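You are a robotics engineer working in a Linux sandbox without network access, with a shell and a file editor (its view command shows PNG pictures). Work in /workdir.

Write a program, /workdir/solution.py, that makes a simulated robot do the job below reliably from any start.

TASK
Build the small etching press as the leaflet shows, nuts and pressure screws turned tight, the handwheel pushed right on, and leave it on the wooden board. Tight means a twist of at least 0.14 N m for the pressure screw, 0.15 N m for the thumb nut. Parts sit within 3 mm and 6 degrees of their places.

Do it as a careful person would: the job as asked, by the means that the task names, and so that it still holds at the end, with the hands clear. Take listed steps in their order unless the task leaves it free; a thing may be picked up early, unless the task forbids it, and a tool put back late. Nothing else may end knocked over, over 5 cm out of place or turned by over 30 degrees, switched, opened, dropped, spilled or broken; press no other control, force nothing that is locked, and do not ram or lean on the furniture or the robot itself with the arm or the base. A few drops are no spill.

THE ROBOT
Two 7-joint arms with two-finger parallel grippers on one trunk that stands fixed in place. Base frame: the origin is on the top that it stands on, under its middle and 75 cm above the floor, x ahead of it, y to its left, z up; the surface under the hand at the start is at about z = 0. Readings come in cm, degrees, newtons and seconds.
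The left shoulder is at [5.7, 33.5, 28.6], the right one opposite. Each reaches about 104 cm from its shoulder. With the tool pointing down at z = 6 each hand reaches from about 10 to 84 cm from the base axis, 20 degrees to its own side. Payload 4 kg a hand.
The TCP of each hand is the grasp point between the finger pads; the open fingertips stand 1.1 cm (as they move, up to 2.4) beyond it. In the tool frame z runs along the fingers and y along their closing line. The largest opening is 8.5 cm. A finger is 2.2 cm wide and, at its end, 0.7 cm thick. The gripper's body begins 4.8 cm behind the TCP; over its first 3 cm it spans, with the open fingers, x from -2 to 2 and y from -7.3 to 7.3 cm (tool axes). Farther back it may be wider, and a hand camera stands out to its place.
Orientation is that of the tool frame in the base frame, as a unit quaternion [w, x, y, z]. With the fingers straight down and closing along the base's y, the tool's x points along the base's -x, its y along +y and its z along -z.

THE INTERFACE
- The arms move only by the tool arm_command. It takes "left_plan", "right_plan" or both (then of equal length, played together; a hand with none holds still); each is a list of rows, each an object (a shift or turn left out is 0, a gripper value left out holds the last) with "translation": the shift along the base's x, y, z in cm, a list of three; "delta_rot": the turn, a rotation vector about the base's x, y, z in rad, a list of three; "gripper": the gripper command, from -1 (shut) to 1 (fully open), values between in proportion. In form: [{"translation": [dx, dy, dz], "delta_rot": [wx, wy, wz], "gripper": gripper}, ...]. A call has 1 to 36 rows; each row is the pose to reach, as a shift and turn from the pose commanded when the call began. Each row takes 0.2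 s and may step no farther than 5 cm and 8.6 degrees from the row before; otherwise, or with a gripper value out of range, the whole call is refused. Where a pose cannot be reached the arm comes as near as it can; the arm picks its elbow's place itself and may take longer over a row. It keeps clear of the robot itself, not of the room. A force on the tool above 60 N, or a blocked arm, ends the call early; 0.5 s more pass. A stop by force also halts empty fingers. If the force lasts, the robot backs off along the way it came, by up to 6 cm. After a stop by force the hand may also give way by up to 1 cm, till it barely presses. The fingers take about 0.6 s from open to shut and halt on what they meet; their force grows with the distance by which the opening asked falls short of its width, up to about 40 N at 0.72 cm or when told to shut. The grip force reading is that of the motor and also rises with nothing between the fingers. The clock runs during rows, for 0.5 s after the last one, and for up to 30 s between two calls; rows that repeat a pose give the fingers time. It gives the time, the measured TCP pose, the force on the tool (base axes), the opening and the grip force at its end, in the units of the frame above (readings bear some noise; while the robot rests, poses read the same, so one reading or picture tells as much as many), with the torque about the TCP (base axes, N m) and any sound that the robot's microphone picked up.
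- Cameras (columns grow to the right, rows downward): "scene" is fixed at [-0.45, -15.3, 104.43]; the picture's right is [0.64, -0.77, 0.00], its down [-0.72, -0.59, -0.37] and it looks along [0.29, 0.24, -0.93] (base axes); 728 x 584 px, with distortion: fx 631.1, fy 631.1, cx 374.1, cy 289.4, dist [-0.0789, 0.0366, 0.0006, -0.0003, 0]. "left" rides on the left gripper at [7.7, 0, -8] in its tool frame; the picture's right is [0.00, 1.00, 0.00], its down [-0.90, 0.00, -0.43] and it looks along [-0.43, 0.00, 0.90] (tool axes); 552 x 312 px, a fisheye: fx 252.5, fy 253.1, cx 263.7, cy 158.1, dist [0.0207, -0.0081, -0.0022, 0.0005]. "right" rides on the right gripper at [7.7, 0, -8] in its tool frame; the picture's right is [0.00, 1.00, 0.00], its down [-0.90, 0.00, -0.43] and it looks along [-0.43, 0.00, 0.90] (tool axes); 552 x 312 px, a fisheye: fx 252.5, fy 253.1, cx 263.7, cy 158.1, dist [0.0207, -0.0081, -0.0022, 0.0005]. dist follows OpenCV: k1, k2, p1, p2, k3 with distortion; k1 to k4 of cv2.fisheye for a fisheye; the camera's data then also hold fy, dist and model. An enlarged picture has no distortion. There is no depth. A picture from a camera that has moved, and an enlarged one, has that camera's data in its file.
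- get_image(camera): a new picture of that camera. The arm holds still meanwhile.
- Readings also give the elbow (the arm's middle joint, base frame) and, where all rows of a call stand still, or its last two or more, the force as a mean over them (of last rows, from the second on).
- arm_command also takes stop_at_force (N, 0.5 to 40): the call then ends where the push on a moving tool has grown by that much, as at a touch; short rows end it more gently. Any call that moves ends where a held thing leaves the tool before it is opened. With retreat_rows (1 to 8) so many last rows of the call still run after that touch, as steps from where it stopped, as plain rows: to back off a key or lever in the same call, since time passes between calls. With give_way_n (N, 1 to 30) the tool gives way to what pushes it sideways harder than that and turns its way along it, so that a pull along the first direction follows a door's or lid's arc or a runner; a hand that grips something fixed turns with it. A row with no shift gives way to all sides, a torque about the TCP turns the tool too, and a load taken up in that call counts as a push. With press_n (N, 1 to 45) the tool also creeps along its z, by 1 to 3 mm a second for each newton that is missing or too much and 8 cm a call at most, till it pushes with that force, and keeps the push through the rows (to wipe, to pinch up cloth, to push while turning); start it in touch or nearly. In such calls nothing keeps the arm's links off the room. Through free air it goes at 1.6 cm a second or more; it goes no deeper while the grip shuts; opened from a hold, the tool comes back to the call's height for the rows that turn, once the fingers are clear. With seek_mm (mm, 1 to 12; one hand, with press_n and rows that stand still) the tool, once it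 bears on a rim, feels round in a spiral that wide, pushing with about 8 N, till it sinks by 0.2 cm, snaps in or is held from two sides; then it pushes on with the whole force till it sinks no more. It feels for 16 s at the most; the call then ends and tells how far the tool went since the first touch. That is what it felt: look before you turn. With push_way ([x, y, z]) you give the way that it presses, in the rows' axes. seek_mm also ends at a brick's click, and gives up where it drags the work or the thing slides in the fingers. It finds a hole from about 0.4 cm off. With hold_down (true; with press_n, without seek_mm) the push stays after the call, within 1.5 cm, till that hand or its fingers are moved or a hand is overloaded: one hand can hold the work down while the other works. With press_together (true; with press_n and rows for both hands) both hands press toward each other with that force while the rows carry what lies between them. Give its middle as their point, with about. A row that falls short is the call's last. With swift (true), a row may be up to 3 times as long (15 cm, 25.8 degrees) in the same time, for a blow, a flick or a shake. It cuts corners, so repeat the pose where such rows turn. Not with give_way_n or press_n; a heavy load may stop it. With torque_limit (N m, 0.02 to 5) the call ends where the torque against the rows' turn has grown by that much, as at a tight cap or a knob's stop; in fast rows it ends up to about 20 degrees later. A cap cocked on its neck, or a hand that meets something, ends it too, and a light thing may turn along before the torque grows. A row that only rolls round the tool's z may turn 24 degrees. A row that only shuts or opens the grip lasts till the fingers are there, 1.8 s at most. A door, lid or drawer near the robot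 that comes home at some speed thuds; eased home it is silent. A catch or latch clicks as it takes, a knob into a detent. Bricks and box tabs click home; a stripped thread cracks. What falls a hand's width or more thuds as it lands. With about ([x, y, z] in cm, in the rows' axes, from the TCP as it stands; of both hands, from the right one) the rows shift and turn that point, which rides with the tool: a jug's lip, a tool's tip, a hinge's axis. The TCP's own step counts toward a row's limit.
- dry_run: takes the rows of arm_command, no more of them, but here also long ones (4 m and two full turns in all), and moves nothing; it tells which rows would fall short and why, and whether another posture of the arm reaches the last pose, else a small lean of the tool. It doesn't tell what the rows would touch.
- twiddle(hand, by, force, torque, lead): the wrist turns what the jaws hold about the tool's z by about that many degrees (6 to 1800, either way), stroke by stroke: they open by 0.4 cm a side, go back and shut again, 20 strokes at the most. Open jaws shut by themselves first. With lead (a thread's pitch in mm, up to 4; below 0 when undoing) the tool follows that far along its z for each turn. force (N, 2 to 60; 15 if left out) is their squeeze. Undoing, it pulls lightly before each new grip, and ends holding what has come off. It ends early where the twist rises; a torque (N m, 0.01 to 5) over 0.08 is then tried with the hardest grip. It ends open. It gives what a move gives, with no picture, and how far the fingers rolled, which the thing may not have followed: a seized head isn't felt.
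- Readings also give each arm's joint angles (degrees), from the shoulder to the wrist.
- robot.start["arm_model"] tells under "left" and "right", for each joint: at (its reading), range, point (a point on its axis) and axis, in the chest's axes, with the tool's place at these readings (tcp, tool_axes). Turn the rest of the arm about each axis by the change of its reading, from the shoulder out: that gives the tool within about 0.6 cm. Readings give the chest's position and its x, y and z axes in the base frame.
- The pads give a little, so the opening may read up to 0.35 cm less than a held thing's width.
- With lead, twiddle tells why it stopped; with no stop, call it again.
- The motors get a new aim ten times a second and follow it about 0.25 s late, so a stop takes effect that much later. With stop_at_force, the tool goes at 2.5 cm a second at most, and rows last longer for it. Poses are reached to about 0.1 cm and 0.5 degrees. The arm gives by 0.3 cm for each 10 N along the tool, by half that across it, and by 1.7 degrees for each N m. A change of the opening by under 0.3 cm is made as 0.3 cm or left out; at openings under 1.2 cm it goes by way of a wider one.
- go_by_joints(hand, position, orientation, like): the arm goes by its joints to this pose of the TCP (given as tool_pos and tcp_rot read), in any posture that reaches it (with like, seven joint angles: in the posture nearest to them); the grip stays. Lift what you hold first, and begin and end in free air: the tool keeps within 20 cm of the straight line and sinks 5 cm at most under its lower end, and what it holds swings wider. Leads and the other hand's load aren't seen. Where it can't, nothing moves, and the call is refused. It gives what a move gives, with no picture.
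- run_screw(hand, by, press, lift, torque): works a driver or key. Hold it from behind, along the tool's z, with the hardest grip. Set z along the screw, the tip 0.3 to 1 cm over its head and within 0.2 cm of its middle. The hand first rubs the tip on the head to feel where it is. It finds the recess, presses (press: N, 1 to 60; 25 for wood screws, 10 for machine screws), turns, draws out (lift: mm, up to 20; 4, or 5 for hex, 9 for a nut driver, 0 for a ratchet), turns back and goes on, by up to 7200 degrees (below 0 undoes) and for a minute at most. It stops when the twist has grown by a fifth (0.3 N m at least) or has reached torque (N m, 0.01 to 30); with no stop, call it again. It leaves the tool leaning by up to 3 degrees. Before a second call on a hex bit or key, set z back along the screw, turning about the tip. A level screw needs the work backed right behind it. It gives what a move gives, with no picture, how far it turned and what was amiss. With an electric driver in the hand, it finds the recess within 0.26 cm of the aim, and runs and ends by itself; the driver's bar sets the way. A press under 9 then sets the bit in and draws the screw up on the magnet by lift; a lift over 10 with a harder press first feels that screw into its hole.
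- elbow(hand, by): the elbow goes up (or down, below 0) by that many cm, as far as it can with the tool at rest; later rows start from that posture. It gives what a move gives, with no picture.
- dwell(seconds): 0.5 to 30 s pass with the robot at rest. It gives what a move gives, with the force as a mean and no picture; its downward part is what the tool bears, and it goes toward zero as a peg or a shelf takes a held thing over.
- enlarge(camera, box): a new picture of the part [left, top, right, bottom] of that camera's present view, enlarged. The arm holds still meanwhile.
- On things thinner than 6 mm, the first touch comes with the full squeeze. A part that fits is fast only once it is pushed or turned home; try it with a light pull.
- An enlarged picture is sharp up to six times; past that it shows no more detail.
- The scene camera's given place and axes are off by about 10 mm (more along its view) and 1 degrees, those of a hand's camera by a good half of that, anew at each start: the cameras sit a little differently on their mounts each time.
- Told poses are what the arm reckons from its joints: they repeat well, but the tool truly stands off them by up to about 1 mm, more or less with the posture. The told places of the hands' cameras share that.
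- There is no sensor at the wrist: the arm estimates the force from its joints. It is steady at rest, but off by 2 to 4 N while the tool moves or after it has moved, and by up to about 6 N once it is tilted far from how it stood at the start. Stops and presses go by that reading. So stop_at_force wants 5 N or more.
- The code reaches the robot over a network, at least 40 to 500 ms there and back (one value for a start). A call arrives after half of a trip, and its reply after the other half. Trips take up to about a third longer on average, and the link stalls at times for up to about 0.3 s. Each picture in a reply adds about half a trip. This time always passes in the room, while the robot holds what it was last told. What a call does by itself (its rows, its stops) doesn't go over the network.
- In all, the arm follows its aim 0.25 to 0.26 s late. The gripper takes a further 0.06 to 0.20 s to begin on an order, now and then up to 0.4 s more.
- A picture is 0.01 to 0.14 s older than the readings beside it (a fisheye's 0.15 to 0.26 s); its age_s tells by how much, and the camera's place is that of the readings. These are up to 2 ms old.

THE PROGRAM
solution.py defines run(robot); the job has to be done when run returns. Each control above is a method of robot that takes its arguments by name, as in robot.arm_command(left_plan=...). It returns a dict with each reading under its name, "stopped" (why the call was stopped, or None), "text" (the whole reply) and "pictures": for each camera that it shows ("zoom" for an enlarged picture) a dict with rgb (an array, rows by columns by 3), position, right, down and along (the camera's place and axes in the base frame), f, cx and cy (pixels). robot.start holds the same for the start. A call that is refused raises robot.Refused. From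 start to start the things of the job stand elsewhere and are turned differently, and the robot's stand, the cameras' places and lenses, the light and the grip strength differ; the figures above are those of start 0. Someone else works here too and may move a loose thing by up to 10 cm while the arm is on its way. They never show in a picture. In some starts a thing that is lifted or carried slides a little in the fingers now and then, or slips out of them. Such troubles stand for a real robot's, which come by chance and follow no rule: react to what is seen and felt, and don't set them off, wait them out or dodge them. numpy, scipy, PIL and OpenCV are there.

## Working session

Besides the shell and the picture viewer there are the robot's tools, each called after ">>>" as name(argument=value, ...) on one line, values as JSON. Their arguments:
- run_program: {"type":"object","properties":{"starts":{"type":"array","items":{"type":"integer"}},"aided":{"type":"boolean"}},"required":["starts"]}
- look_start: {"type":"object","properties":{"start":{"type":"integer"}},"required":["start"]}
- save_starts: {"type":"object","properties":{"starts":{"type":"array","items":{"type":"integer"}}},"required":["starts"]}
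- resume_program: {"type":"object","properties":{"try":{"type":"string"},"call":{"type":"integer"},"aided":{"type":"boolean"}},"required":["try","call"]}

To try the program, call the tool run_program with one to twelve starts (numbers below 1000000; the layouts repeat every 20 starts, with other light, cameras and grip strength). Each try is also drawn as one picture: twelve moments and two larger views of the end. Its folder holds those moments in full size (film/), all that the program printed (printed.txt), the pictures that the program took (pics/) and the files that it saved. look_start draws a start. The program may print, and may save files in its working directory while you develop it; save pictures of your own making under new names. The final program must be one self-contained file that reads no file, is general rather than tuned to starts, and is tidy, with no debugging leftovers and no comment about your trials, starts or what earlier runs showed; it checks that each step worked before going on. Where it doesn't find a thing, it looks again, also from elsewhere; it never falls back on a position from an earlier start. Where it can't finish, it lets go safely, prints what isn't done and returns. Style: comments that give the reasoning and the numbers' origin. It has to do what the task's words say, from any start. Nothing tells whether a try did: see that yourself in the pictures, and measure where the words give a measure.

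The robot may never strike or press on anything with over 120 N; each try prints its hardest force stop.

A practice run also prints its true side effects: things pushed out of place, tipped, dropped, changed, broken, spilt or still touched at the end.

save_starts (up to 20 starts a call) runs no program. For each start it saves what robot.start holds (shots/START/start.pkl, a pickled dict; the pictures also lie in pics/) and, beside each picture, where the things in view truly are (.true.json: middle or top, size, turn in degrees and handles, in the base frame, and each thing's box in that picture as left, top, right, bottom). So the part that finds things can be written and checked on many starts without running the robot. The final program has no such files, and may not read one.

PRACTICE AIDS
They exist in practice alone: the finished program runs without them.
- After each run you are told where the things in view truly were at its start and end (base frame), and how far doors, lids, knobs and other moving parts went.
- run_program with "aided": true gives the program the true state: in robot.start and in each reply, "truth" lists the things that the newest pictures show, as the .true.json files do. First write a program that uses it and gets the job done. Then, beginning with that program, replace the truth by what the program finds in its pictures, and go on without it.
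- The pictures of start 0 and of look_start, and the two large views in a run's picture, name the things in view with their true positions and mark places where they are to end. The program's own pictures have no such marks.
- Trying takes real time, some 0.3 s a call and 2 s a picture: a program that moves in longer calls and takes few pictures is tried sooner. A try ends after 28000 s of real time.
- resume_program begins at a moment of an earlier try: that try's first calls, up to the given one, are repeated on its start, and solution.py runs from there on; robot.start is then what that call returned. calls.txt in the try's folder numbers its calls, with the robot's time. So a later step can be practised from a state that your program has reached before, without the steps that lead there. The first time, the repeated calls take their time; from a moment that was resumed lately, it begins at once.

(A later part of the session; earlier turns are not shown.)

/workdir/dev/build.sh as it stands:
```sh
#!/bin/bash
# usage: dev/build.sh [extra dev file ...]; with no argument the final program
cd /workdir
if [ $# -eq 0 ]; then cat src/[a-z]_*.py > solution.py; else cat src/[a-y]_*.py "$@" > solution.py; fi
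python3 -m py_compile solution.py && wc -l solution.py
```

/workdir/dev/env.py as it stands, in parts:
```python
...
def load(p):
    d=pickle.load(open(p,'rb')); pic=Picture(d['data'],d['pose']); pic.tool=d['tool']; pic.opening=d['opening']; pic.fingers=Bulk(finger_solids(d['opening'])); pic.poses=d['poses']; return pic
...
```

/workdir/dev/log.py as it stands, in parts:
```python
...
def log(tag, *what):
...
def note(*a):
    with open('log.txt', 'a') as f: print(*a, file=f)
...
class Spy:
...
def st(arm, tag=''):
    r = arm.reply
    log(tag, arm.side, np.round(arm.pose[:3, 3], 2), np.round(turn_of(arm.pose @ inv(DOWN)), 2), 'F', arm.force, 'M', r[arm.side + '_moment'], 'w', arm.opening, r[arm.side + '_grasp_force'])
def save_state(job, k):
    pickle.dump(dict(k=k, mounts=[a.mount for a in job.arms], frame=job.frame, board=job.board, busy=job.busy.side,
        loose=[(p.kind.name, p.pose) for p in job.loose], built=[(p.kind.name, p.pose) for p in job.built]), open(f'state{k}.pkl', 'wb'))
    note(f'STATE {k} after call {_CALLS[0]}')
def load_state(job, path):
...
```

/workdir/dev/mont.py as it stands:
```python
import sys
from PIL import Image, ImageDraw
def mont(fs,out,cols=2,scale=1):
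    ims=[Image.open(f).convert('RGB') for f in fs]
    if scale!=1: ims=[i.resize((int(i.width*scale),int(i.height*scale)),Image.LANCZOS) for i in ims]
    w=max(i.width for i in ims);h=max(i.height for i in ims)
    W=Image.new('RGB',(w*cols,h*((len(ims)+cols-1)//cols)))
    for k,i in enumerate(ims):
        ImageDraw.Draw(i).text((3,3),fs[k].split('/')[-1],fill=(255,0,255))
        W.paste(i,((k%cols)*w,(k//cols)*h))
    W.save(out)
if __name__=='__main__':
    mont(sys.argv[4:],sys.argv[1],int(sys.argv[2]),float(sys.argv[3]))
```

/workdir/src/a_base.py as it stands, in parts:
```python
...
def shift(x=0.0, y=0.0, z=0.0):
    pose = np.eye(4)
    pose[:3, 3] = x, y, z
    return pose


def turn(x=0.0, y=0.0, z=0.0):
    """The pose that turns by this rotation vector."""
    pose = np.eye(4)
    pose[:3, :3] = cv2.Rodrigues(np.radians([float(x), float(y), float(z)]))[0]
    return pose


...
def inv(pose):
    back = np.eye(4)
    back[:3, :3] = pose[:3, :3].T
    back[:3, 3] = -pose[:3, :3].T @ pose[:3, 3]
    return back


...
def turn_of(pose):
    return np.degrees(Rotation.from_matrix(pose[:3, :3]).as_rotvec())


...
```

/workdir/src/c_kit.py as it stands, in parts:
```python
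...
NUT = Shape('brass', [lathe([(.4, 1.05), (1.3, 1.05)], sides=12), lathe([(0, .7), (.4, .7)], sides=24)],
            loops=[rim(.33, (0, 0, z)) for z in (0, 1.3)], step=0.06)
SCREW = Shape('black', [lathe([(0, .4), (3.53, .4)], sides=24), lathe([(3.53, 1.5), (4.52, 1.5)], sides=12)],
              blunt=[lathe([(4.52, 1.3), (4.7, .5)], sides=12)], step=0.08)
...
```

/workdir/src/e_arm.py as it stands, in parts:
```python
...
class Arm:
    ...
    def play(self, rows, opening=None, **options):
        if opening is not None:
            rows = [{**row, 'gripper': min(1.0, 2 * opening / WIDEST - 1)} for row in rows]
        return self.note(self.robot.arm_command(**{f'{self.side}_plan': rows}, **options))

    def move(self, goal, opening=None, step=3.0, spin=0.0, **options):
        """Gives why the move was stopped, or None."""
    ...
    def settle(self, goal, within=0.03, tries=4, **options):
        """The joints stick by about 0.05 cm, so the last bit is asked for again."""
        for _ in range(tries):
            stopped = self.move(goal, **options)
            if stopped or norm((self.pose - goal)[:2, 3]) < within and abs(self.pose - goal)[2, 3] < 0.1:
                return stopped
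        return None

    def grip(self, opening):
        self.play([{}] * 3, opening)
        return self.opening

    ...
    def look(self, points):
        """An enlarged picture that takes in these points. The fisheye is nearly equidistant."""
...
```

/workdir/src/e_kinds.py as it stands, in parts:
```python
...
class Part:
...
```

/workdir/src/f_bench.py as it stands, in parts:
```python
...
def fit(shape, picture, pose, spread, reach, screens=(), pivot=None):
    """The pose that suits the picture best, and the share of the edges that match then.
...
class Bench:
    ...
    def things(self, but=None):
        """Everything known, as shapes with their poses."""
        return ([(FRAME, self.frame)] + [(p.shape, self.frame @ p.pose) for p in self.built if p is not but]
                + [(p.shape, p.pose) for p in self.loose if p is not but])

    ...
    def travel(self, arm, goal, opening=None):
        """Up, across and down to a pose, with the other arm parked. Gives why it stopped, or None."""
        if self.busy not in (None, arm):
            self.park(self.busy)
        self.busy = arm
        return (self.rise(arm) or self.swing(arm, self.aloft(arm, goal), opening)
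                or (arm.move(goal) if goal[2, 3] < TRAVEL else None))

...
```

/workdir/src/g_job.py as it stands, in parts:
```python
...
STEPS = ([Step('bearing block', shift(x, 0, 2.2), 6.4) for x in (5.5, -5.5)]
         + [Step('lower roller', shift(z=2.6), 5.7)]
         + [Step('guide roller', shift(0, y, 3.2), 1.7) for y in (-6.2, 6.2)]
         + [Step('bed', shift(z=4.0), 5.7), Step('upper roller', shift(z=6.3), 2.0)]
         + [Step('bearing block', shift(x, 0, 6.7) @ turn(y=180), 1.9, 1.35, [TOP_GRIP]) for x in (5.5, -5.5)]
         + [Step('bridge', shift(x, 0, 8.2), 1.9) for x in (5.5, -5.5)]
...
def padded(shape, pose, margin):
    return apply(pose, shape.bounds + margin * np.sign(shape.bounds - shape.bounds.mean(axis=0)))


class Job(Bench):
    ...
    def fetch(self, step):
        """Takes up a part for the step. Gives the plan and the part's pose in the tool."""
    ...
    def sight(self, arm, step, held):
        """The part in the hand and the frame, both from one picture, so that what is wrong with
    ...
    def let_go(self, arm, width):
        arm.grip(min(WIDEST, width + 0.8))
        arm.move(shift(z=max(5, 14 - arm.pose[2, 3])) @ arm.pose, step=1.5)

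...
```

View /tmp/a.png

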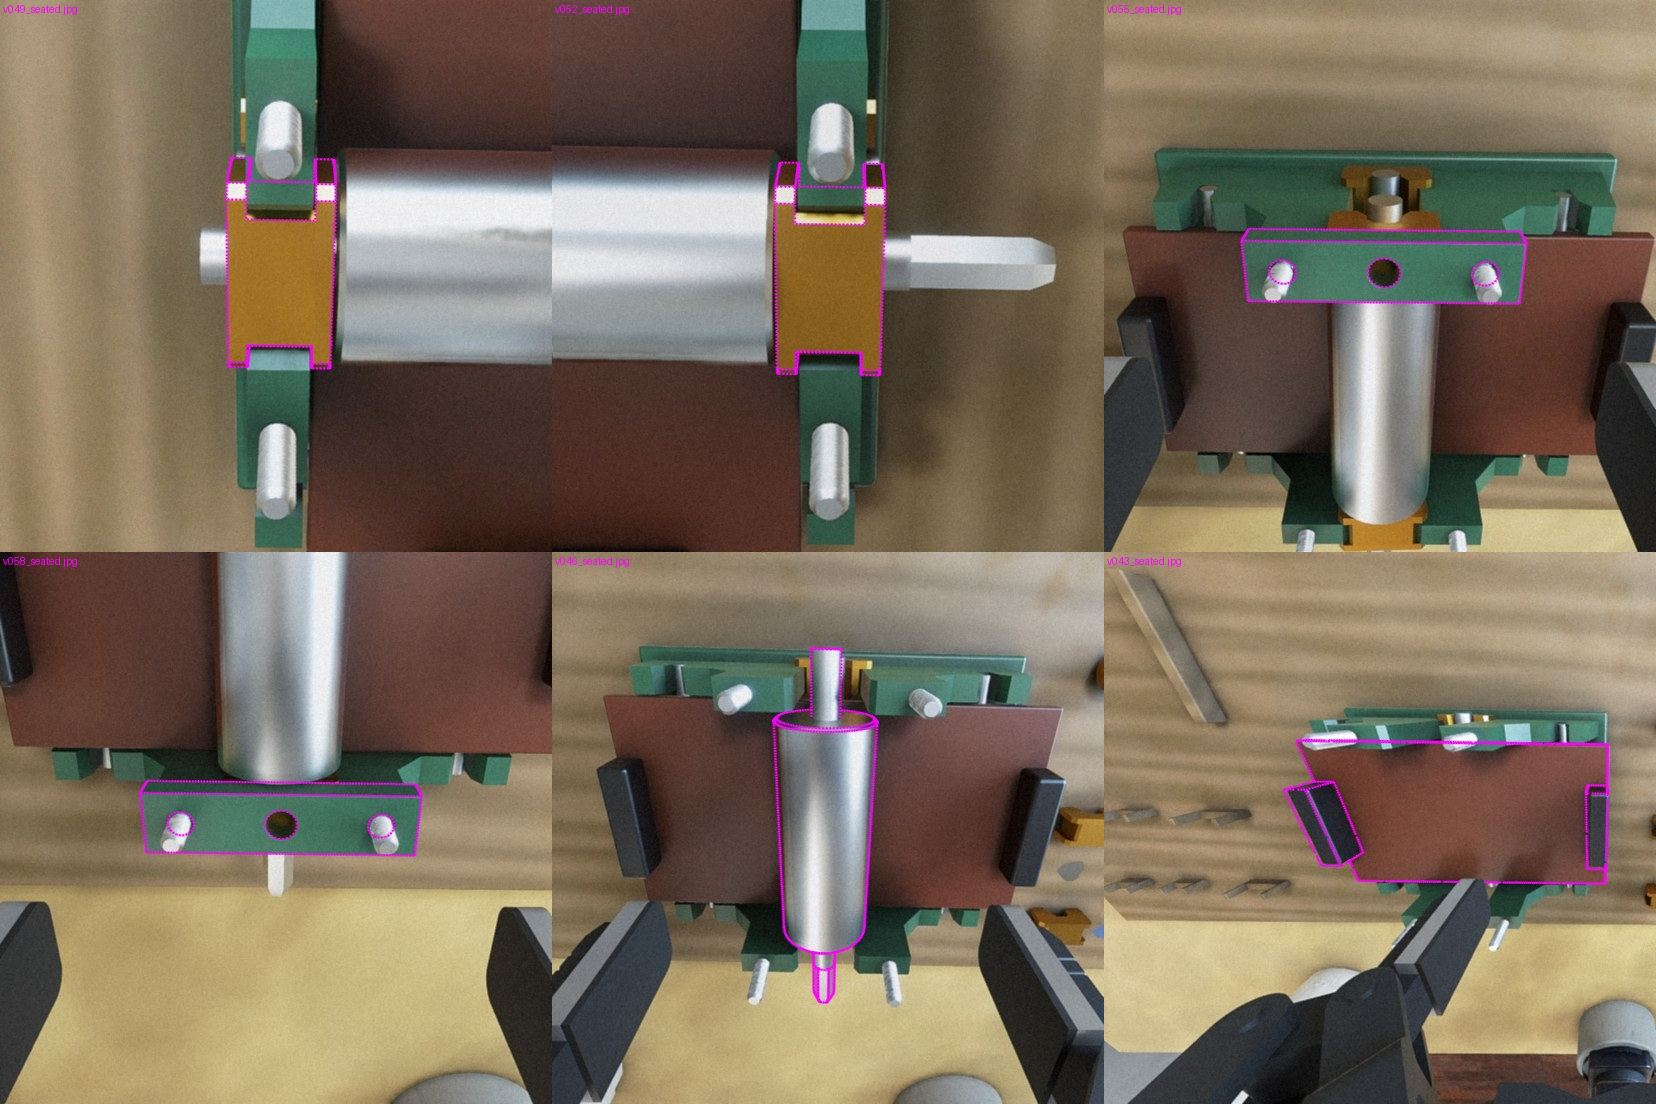

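```bash
cd /workdir; cat >> dev/log.py <<'EOF'
class _Start:
    def __init__(s, r, n):
        s._r = r; s.Refused = r.Refused; s.start = pickle.load(open(f'/workdir/shots/{n}/start.pkl', 'rb'))
    def __getattr__(s, n): return getattr(s._r, n)
def resumed(robot, n, path):
    job = Job(Spy(_Start(robot, n))); k = load_state(job, path)
    r = job.robot.dwell(seconds=0.5)
    for a in job.arms: a.note(r)
    return job, k
EOF
cat > dev/x_4.py <<'EOF'
def run(robot):
    job, k = resumed(robot, 0, '/workdir/runs/008_start0/state11.pkl')
    step = STEPS[11]
    plan, held = job.fetch(step)
    arm, seat = plan.arm, step.seat @ plan.put_turn
    job.travel(arm, shift(z=step.entry + 1.5) @ job.frame @ seat @ inv(held))
    held = job.sight(arm, step, held)
    goal = job.frame @ seat @ inv(held)
    for above in (0.9, 0.5):
        arm.move(shift(z=step.entry + above) @ goal)
    arm.settle(shift(z=step.entry + 0.2) @ goal, 0.025, 3)
    log('off', (arm.pose - goal)[:3, 3], turn_of(arm.pose @ inv(goal)))
    arm.move(goal, step=0.1, stop_at_force=6)
    st(arm, 'in'); log('off', (arm.pose - goal)[:3, 3])
    def pic():
        p = arm.look(padded(NUT, job.frame @ seat, 2.5)); log('pic', p)
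    pic()
    for k in range(6):
        r = arm.note(job.robot.twiddle(hand=arm.side, by=720, lead=1.0, torque=0.2))
        st(arm, 'tw'); log('off', (arm.pose - goal)[:3, 3], arm.joints)
        note([key for key in r])
        p = arm.look(padded(NUT, job.frame @ seat, 2.5))
        pose, match = fit(NUT, p, shift(z=(arm.pose - goal)[2, 3]) @ job.frame @ seat, [.1, .1, .3, 2, 2, 20], 0.3, job.things())
        log('pic', p, NUT, pose, match, inv(job.frame) @ pose)
EOF
dev/build.sh dev/log.py dev/x_4.py
```

```text
1185 solution.py
```

>>> resume_program(try="008_start0", call=342)

```text
start 0: the program ran to its end; ended at 922 s after 32 calls; force stops 0; side effects: none; picture: runs/009_start0/film.png
truly, at the start (base frame, cm): small press frame middle [31.8, 11.1, 5.8], turned -90.0 degrees; wooden board top [32.8, 11.1, 0.0], turned -90.0 degrees; bearing block middle [22.8, 25.6, 1.7], turned -90.0 degrees; bearing block middle [22.8, -3.4, 1.7], turned 90.0 degrees; guide roller middle [26.8, 40.1, 2.4], turned -90.0 degrees; bearing block middle [29.8, 25.6, 1.7], turned -90.0 degrees; bearing block middle [29.8, -3.4, 1.7], turned 90.0 degrees; guide roller middle [26.8, 45.1, 2.4], turned -90.0 degrees; lower roller middle [26.8, 33.1, 3.0], turned -90.0 degrees; upper roller middle [27.6, -10.9, 3.4], turned -90.0 degrees; press bed middle [41.3, 34.6, 3.2], turned -90.0 degrees; handwheel middle [23.8, -20.9, 4.9], turned -90.0 degrees; press bridge middle [45.0, -7.3, 2.0], turned -90.0 degrees; press bridge middle [45.0, -18.5, 2.0], turned -90.0 degrees; pressure screw middle [31.8, -17.9, 3.3], turned -90.0 degrees; thumb nut middle [37.9, -2.5, 1.6], turned 1.0 degrees
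truly, at the end (base frame, cm): small press frame middle [31.8, 11.1, 5.8], turned -90.0 degrees; wooden board top [32.8, 11.1, 0.0], turned -90.0 degrees; bearing block middle [37.3, 11.1, 3.1], turned -90.0 degrees; bearing block middle [37.3, 11.1, 7.7], turned 90.0 degrees; guide roller middle [31.8, 17.3, 4.1], turned -90.0 degrees; bearing block middle [26.4, 11.1, 3.1], turned -90.0 degrees; bearing block middle [26.3, 11.1, 7.7], turned 90.0 degrees; guide roller middle [31.7, 4.9, 4.1], turned -90.0 degrees; lower roller middle [31.8, 11.1, 3.5], turned -90.0 degrees; upper roller middle [30.7, 11.1, 7.3], turned -90.0 degrees; press bed middle [31.8, 10.9, 6.0], turned -90.0 degrees; handwheel middle [23.8, -20.9, 4.9], turned -90.0 degrees; press bridge middle [26.4, 11.1, 9.1], turned -90.0 degrees; press bridge middle [37.4, 11.1, 9.1], turned -90.0 degrees; pressure screw middle [31.8, -17.9, 3.3], turned -90.0 degrees; thumb nut middle [37.9, -2.5, 1.6], turned 1.0 degrees
```

```bash
cd /workdir; cat runs/009_start0/log.txt | cut -c1-700; python3 dev/mont.py /tmp/a.png 3 1 runs/009_start0/v00{2,3,4,5,6,9}*.jpg
```

```text
[1|681s] plan thumb nut 1.519 left [ 40.01 -15.62   3.68] [ 0.01 -0.01 74.92] 0.000
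[6|690s] take [ 40.025 -15.657   0.925] [ 0.04 -0.07 -0.16] -> v001_take
[9|694s] down left [ 40.11 -15.65   3.75] [-0.   -0.12 74.89] F [ 0.5 -1.   1.8] M [0.14, 0.1, 0.03] w 3.250 0.100
[10|696s] shut left [ 40.07 -15.69   3.76] [-0.    0.25 74.89] F [-1.2 -0.6  1.9] M [0.14, -0.12, 0.0] w 2.030 40.200
[15|703s] sight [37.414 13.773 11.956] [ 0.38 -0.38 59.93] [31.845 11.085  0.934] [ 0.03  0.05 -0.08] 0.748 0.986 slid [0.021 0.003 0.093] [ 0.02 -0.35 -0.04] -> v002_sight
[18|706s] off [ 0.009 -0.013  1.305] [ 0.373 -0.247  0.005]
   <19 arm_command> stopped in row 10 (left hand): the force on the tool changed by as much as was asked; the commanded pose now lies on the row's line, as far along as the tool got
[19|708s] in left [37.35 13.82 12.98] [-0.37  0.49 74.89] F [ 0.5 -1.5  2.1] M [0.09, 0.22, 0.03] w 2.030 39.800
[19|708s] off [-0.021  0.017  0.575]
[20|708s] pic -> v003_pic
   <21 twiddle> fingers rolled: 720.0 | strokes: 6
[21|766s] tw left [37.36 13.83 12.81] [-0.62  0.74 74.72] F [ 1.3 -0.9  2. ] M [0.04, 0.19, 0.0] w 3.120 0.100
[21|766s] off [-0.011  0.027  0.405] [  6.9  26.1 -31.7 115.9  18.8  42.6  55.5]
['stopped', 'text', 'time_s', 'left_tool_pos', 'left_tcp_rot', 'left_force', 'left_mean force', 'left_moment', 'left_opening', 'left_grasp_force', 'left_joint angles', 'left_elbow', 'right_tool_pos', 'right_tcp_rot', 'right_force', 'right_mean force', 'right_moment', 'right_opening', 'right_grasp_force', 'right_joint angles', 'right_elbow', 'chest position', 'chest axes', 'fingers rolled', 'strokes', 'pictures']
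[22|766s] pic [37.329 13.743  9.908] [ 0.2   0.19 59.41] 0.935 [5.473 2.67  8.977] [ 0.14  0.17 59.48] -> v004_pic
   <23 twiddle> fingers rolled: 720.0 | strokes: 6
[23|824s] tw left [37.3  13.76 12.64] [-1.6   0.37 74.47] F [ 0.5  0.6 -0.8] M [-0.29, 0.15, -0.02] w 3.120 0.100
[23|824s] off [-0.071 -0.043  0.235] [  5.6  26.2 -33.4 116.8  20.3  41.3  54.1]
['stopped', 'text', 'time_s', 'left_tool_pos', 'left_tcp_rot', 'left_force', 'left_mean force', 'left_moment', 'left_opening', 'left_grasp_force', 'left_joint angles', 'left_elbow', 'right_tool_pos', 'right_tcp_rot', 'right_force', 'right_mean force', 'right_moment', 'right_opening', 'right_grasp_force', 'right_joint angles', 'right_elbow', 'chest position', 'chest axes', 'fingers rolled', 'strokes', 'pictures']
[24|824s] pic [37.317 13.741  9.702] [ 0.09  0.04 57.59] 0.932 [5.461 2.669 8.772] [ 0.04  0.01 57.66] -> v005_pic
   <25 twiddle> fingers rolled: 693.0 | strokes: 7 | stopped: the twist at the wrist rose to the torque asked for
[25|888s] tw left [37.3  13.84 12.47] [-1.59  0.61 71.03] F [0.7 0.9 0.7] M [-0.17, 0.23, -0.15] w 3.120 0.100
[25|888s] off [-0.071  0.037  0.065] [  4.3  26.8 -35.1 116.9  21.5  41.4  56.5]
['stopped', 'text', 'time_s', 'left_tool_pos', 'left_tcp_rot', 'left_force', 'left_mean force', 'left_moment', 'left_opening', 'left_grasp_force', 'left_joint angles', 'left_elbow', 'right_tool_pos', 'right_tcp_rot', 'right_force', 'right_mean force', 'right_moment', 'right_opening', 'right_grasp_force', 'right_joint angles', 'right_elbow', 'chest position', 'chest axes', 'fingers rolled', 'strokes', 'pictures']
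[26|888s] pic [37.296 13.751  9.494] [-0.04  0.1  53.26] 0.979 [5.44  2.678 8.563] [-0.09  0.07 53.34] -> v006_pic
   <27 twiddle> fingers rolled: 2.0 | strokes: 2 | stopped: the twist at the wrist rose to the torque asked for
[27|900s] tw left [37.32 13.87 12.47] [-1.34  0.73 67.98] F [0.8 1.3 2.2] M [-0.23, 0.25, -0.07] w 3.120 0.100
[27|900s] off [-0.051  0.067  0.065] [  3.5  27.2 -36.  116.6  21.9  41.9  59.2]
['stopped', 'text', 'time_s', 'left_tool_pos', 'left_tcp_rot', 'left_force', 'left_mean force', 'left_moment', 'left_opening', 'left_grasp_force', 'left_joint angles', 'left_elbow', 'right_tool_pos', 'right_tcp_rot', 'right_force', 'right_mean force', 'right_moment', 'right_opening', 'right_grasp_force', 'right_joint angles', 'right_elbow', 'chest position', 'chest axes', 'fingers rolled', 'strokes', 'pictures']
[28|900s] pic [37.287 13.749  9.501] [ 0.08  0.09 50.93] 0.970 [5.431 2.676 8.571] [ 0.03  0.06 51.01] -> v007_pic
   <29 twiddle> fingers rolled: 2.0 | strokes: 2 | stopped: the twist at the wrist rose to the torque asked for
[29|911s] tw left [37.32 13.88 12.44] [-1.21  0.85 65.25] F [ 2.1 -1.  -0.3] M [0.06, 0.37, -0.12] w 3.120 0.000
[29|911s] off [-0.051  0.077  0.035] [  3.   27.5 -36.7 116.4  22.4  42.3  61.6]
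['stopped', 'text', 'time_s', 'left_tool_pos', 'left_tcp_rot', 'left_force', 'left_mean force', 'left_moment', 'left_opening', 'left_grasp_force', 'left_joint angles', 'left_elbow', 'right_tool_pos', 'right_tcp_rot', 'right_force', 'right_mean force', 'right_moment', 'right_opening', 'right_grasp_force', 'right_joint angles', 'right_elbow', 'chest position', 'chest axes', 'fingers rolled', 'strokes', 'pictures']
[30|911s] pic [37.28  13.749  9.502] [ 0.02  0.18 49.07] 0.936 [5.425 2.676 8.571] [-0.03  0.15 49.14] -> v008_pic
   <31 twiddle> fingers rolled: 2.0 | strokes: 2 | stopped: the twist at the wrist rose to the torque asked for
[31|922s] tw left [37.33 13.86 12.43] [-0.96  0.96 62.57] F [ 1.9 -0.4  0.5] M [-0.08, 0.4, 0.06] w 3.150 0.000
[31|922s] off [-0.041  0.057  0.025] [  2.6  27.9 -37.4 116.1  22.9  42.8  63.7]
['stopped', 'text', 'time_s', 'left_tool_pos', 'left_tcp_rot', 'left_force', 'left_mean force', 'left_moment', 'left_opening', 'left_grasp_force', 'left_joint angles', 'left_elbow', 'right_tool_pos', 'right_tcp_rot', 'right_force', 'right_mean force', 'right_moment', 'right_opening', 'right_grasp_force', 'right_joint angles', 'right_elbow', 'chest position', 'chest axes', 'fingers rolled', 'strokes', 'pictures']
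[32|922s] pic [37.289 13.77   9.484] [ 0.14 -0.19 49.47] 0.931 [5.434 2.697 8.553] [ 0.09 -0.22 49.55] -> v009_pic
```

View /tmp/a.png

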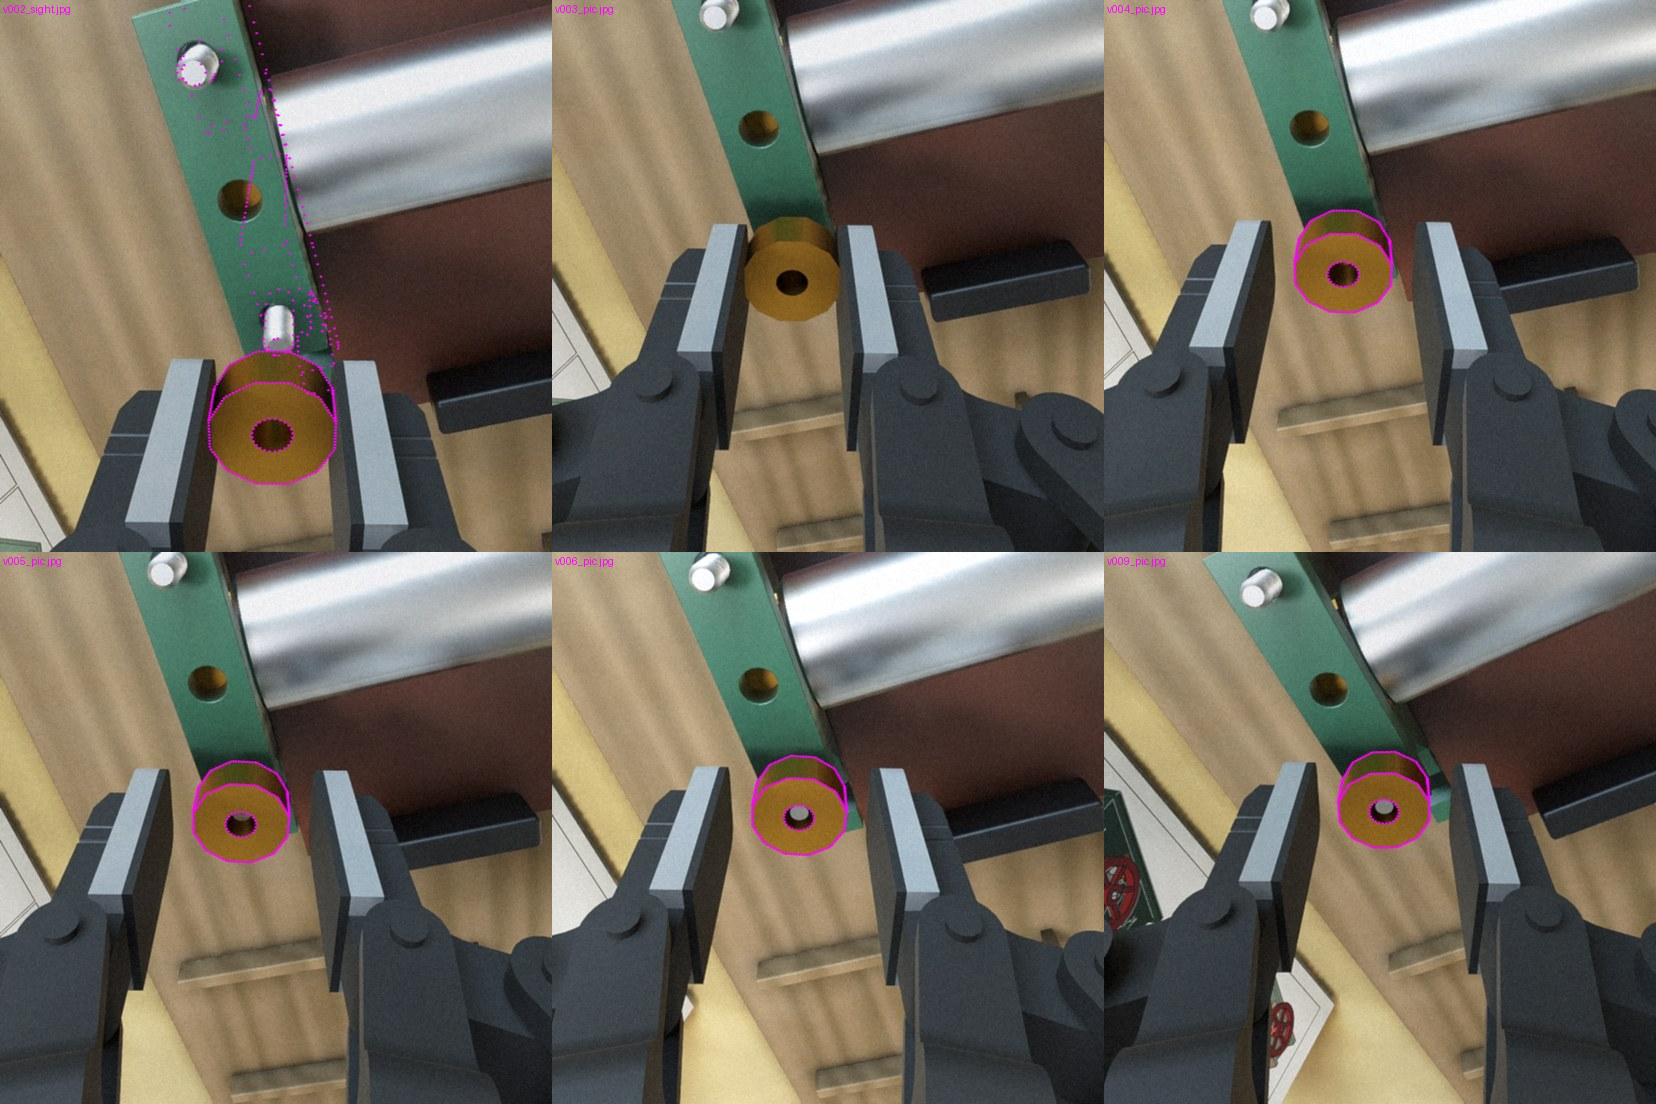

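```bash
cd /workdir; cat > dev/x_5.py <<'EOF'
def thread(job, step, pitch, torque, probe=False):
    plan, held = job.fetch(step)
    arm, seat = plan.arm, step.seat @ plan.put_turn
    shape = step.kind.shape
    job.travel(arm, shift(z=step.entry + 1.5) @ job.frame @ seat @ inv(held))
    held = job.sight(arm, step, held)
    goal = job.frame @ seat @ inv(held)
    for above in (0.9, 0.5):
        arm.move(shift(z=step.entry + above) @ goal)
    arm.settle(shift(z=step.entry + 0.2) @ goal, 0.025, 3)
    log('off', (arm.pose - goal)[:3, 3], turn_of(arm.pose @ inv(goal)))
    arm.move(goal, step=0.1, stop_at_force=6)
    st(arm, 'in'); log('off', (arm.pose - goal)[:3, 3])
    def pic():
        p = arm.look(padded(shape, job.frame @ seat, 2.5))
        pose, match = fit(shape, p, shift(z=(arm.pose - goal)[2, 3]) @ job.frame @ seat, [.1, .1, .3, 2, 2, 20], 0.3, job.things())
        log('pic', p, shape, pose, match, inv(job.frame) @ pose)
        return pose
    pic()
    for k in range(8):
        r = arm.note(job.robot.twiddle(hand=arm.side, by=720, lead=pitch, torque=torque))
        st(arm, 'tw'); log('off', (arm.pose - goal)[:3, 3], arm.joints)
        pose = pic()
        arm.settle(shift(z=pose[2, 3] - (job.frame @ seat)[2, 3]) @ goal, 0.05, 2)
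        if 'rose' in r['text']: break
    if probe:
        here = arm.pose
        for a in (-6, -4, -2, 0, 1, 2):
            arm.move(here @ turn(z=a)); st(arm, f'free {a}')
        arm.move(here @ turn(z=-2)); arm.move(here); arm.grip(0); st(arm, 'shut')
        here = arm.pose
        for a in range(12):
            arm.play([{'delta_rot': [0, 0, -0.009]}] * 3); st(arm, f'held {a}')
            if arm.reply[arm.side + '_moment'][2] > 0.5: break
        arm.grip(3.0 + (shape is SCREW)); pic()
    job.let_go(arm, plan.grip.width)
    job.built.append(Part(step.kind, step.seat))
def run(robot):
    job, k = resumed(robot, 0, '/workdir/runs/008_start0/state11.pkl')
    arm = job.busy
    job.loose.remove(min((p for p in job.loose if p.kind.name == 'thumb nut'), key=lambda p: abs(p.pose[1, 3] + 15.6)))
    job.built.append(Part(STEPS[11].kind, STEPS[11].seat))
    job.let_go(arm, 2.1)
    note(robot.start.get('truth'))
    for k in (12, 13, 14):
        thread(job, STEPS[k], 1.0, 0.25, k == 12)
    save_state(job, 15)
    for k in (15, 16):
        thread(job, STEPS[k], 1.25, 0.25, k == 15)
    save_state(job, 17)
    note(job.robot.get_image(camera=job.busy.side).get('truth'))
EOF
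dev/build.sh dev/log.py dev/x_5.py; tail -2 runs/009_start0/calls.txt
```

```text
1212 solution.py
373 922.1 s twiddle
374 922.2 s enlarge
```

>>> resume_program(try="009_start0", call=374, aided=true)

```text
start 0: the program ran to its end; ended at 2084 s after 223 calls; force stops 0; side effects: none; picture: runs/010_start0/film.png
truly, at the start (base frame, cm): small press frame middle [31.8, 11.1, 5.8], turned -90.0 degrees; wooden board top [32.8, 11.1, 0.0], turned -90.0 degrees; bearing block middle [22.8, 25.6, 1.7], turned -90.0 degrees; bearing block middle [22.8, -3.4, 1.7], turned 90.0 degrees; guide roller middle [26.8, 40.1, 2.4], turned -90.0 degrees; bearing block middle [29.8, 25.6, 1.7], turned -90.0 degrees; bearing block middle [29.8, -3.4, 1.7], turned 90.0 degrees; guide roller middle [26.8, 45.1, 2.4], turned -90.0 degrees; lower roller middle [26.8, 33.1, 3.0], turned -90.0 degrees; upper roller middle [27.6, -10.9, 3.4], turned -90.0 degrees; press bed middle [41.3, 34.6, 3.2], turned -90.0 degrees; handwheel middle [23.8, -20.9, 4.9], turned -90.0 degrees; press bridge middle [45.0, -7.3, 2.0], turned -90.0 degrees; press bridge middle [45.0, -18.5, 2.0], turned -90.0 degrees; pressure screw middle [31.8, -17.9, 3.3], turned -90.0 degrees; thumb nut middle [37.9, -2.5, 1.6], turned 1.0 degrees
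truly, at the end (base frame, cm): small press frame middle [31.8, 11.1, 5.8], turned -91.0 degrees; bearing block middle [37.3, 11.1, 7.7], turned 89.0 degrees; bearing block middle [26.3, 11.2, 3.1], turned -91.0 degrees; bearing block middle [26.3, 11.2, 7.7], turned 89.0 degrees; guide roller middle [31.6, 5.0, 4.1], turned -91.0 degrees; lower roller middle [31.8, 11.1, 3.5], turned -91.0 degrees; upper roller middle [30.6, 11.2, 7.3], turned -91.0 degrees; press bed middle [31.8, 11.0, 6.0], turned -91.0 degrees; handwheel middle [23.8, -20.9, 4.9], turned -90.0 degrees; press bridge middle [26.3, 11.2, 9.1], turned -91.0 degrees; press bridge middle [37.4, 11.0, 9.1], turned -91.0 degrees; pressure screw middle [26.3, 11.2, 10.9], turned -89.0 degrees; thumb nut middle [26.3, 13.9, 10.1], turned -10.0 degrees; thumb nut middle [26.3, 8.5, 10.1], turned -101.0 degrees; pressure screw middle [37.4, 11.0, 10.9], turned -91.0 degrees; thumb nut middle [37.3, 13.8, 10.1], turned -104.0 degrees
```

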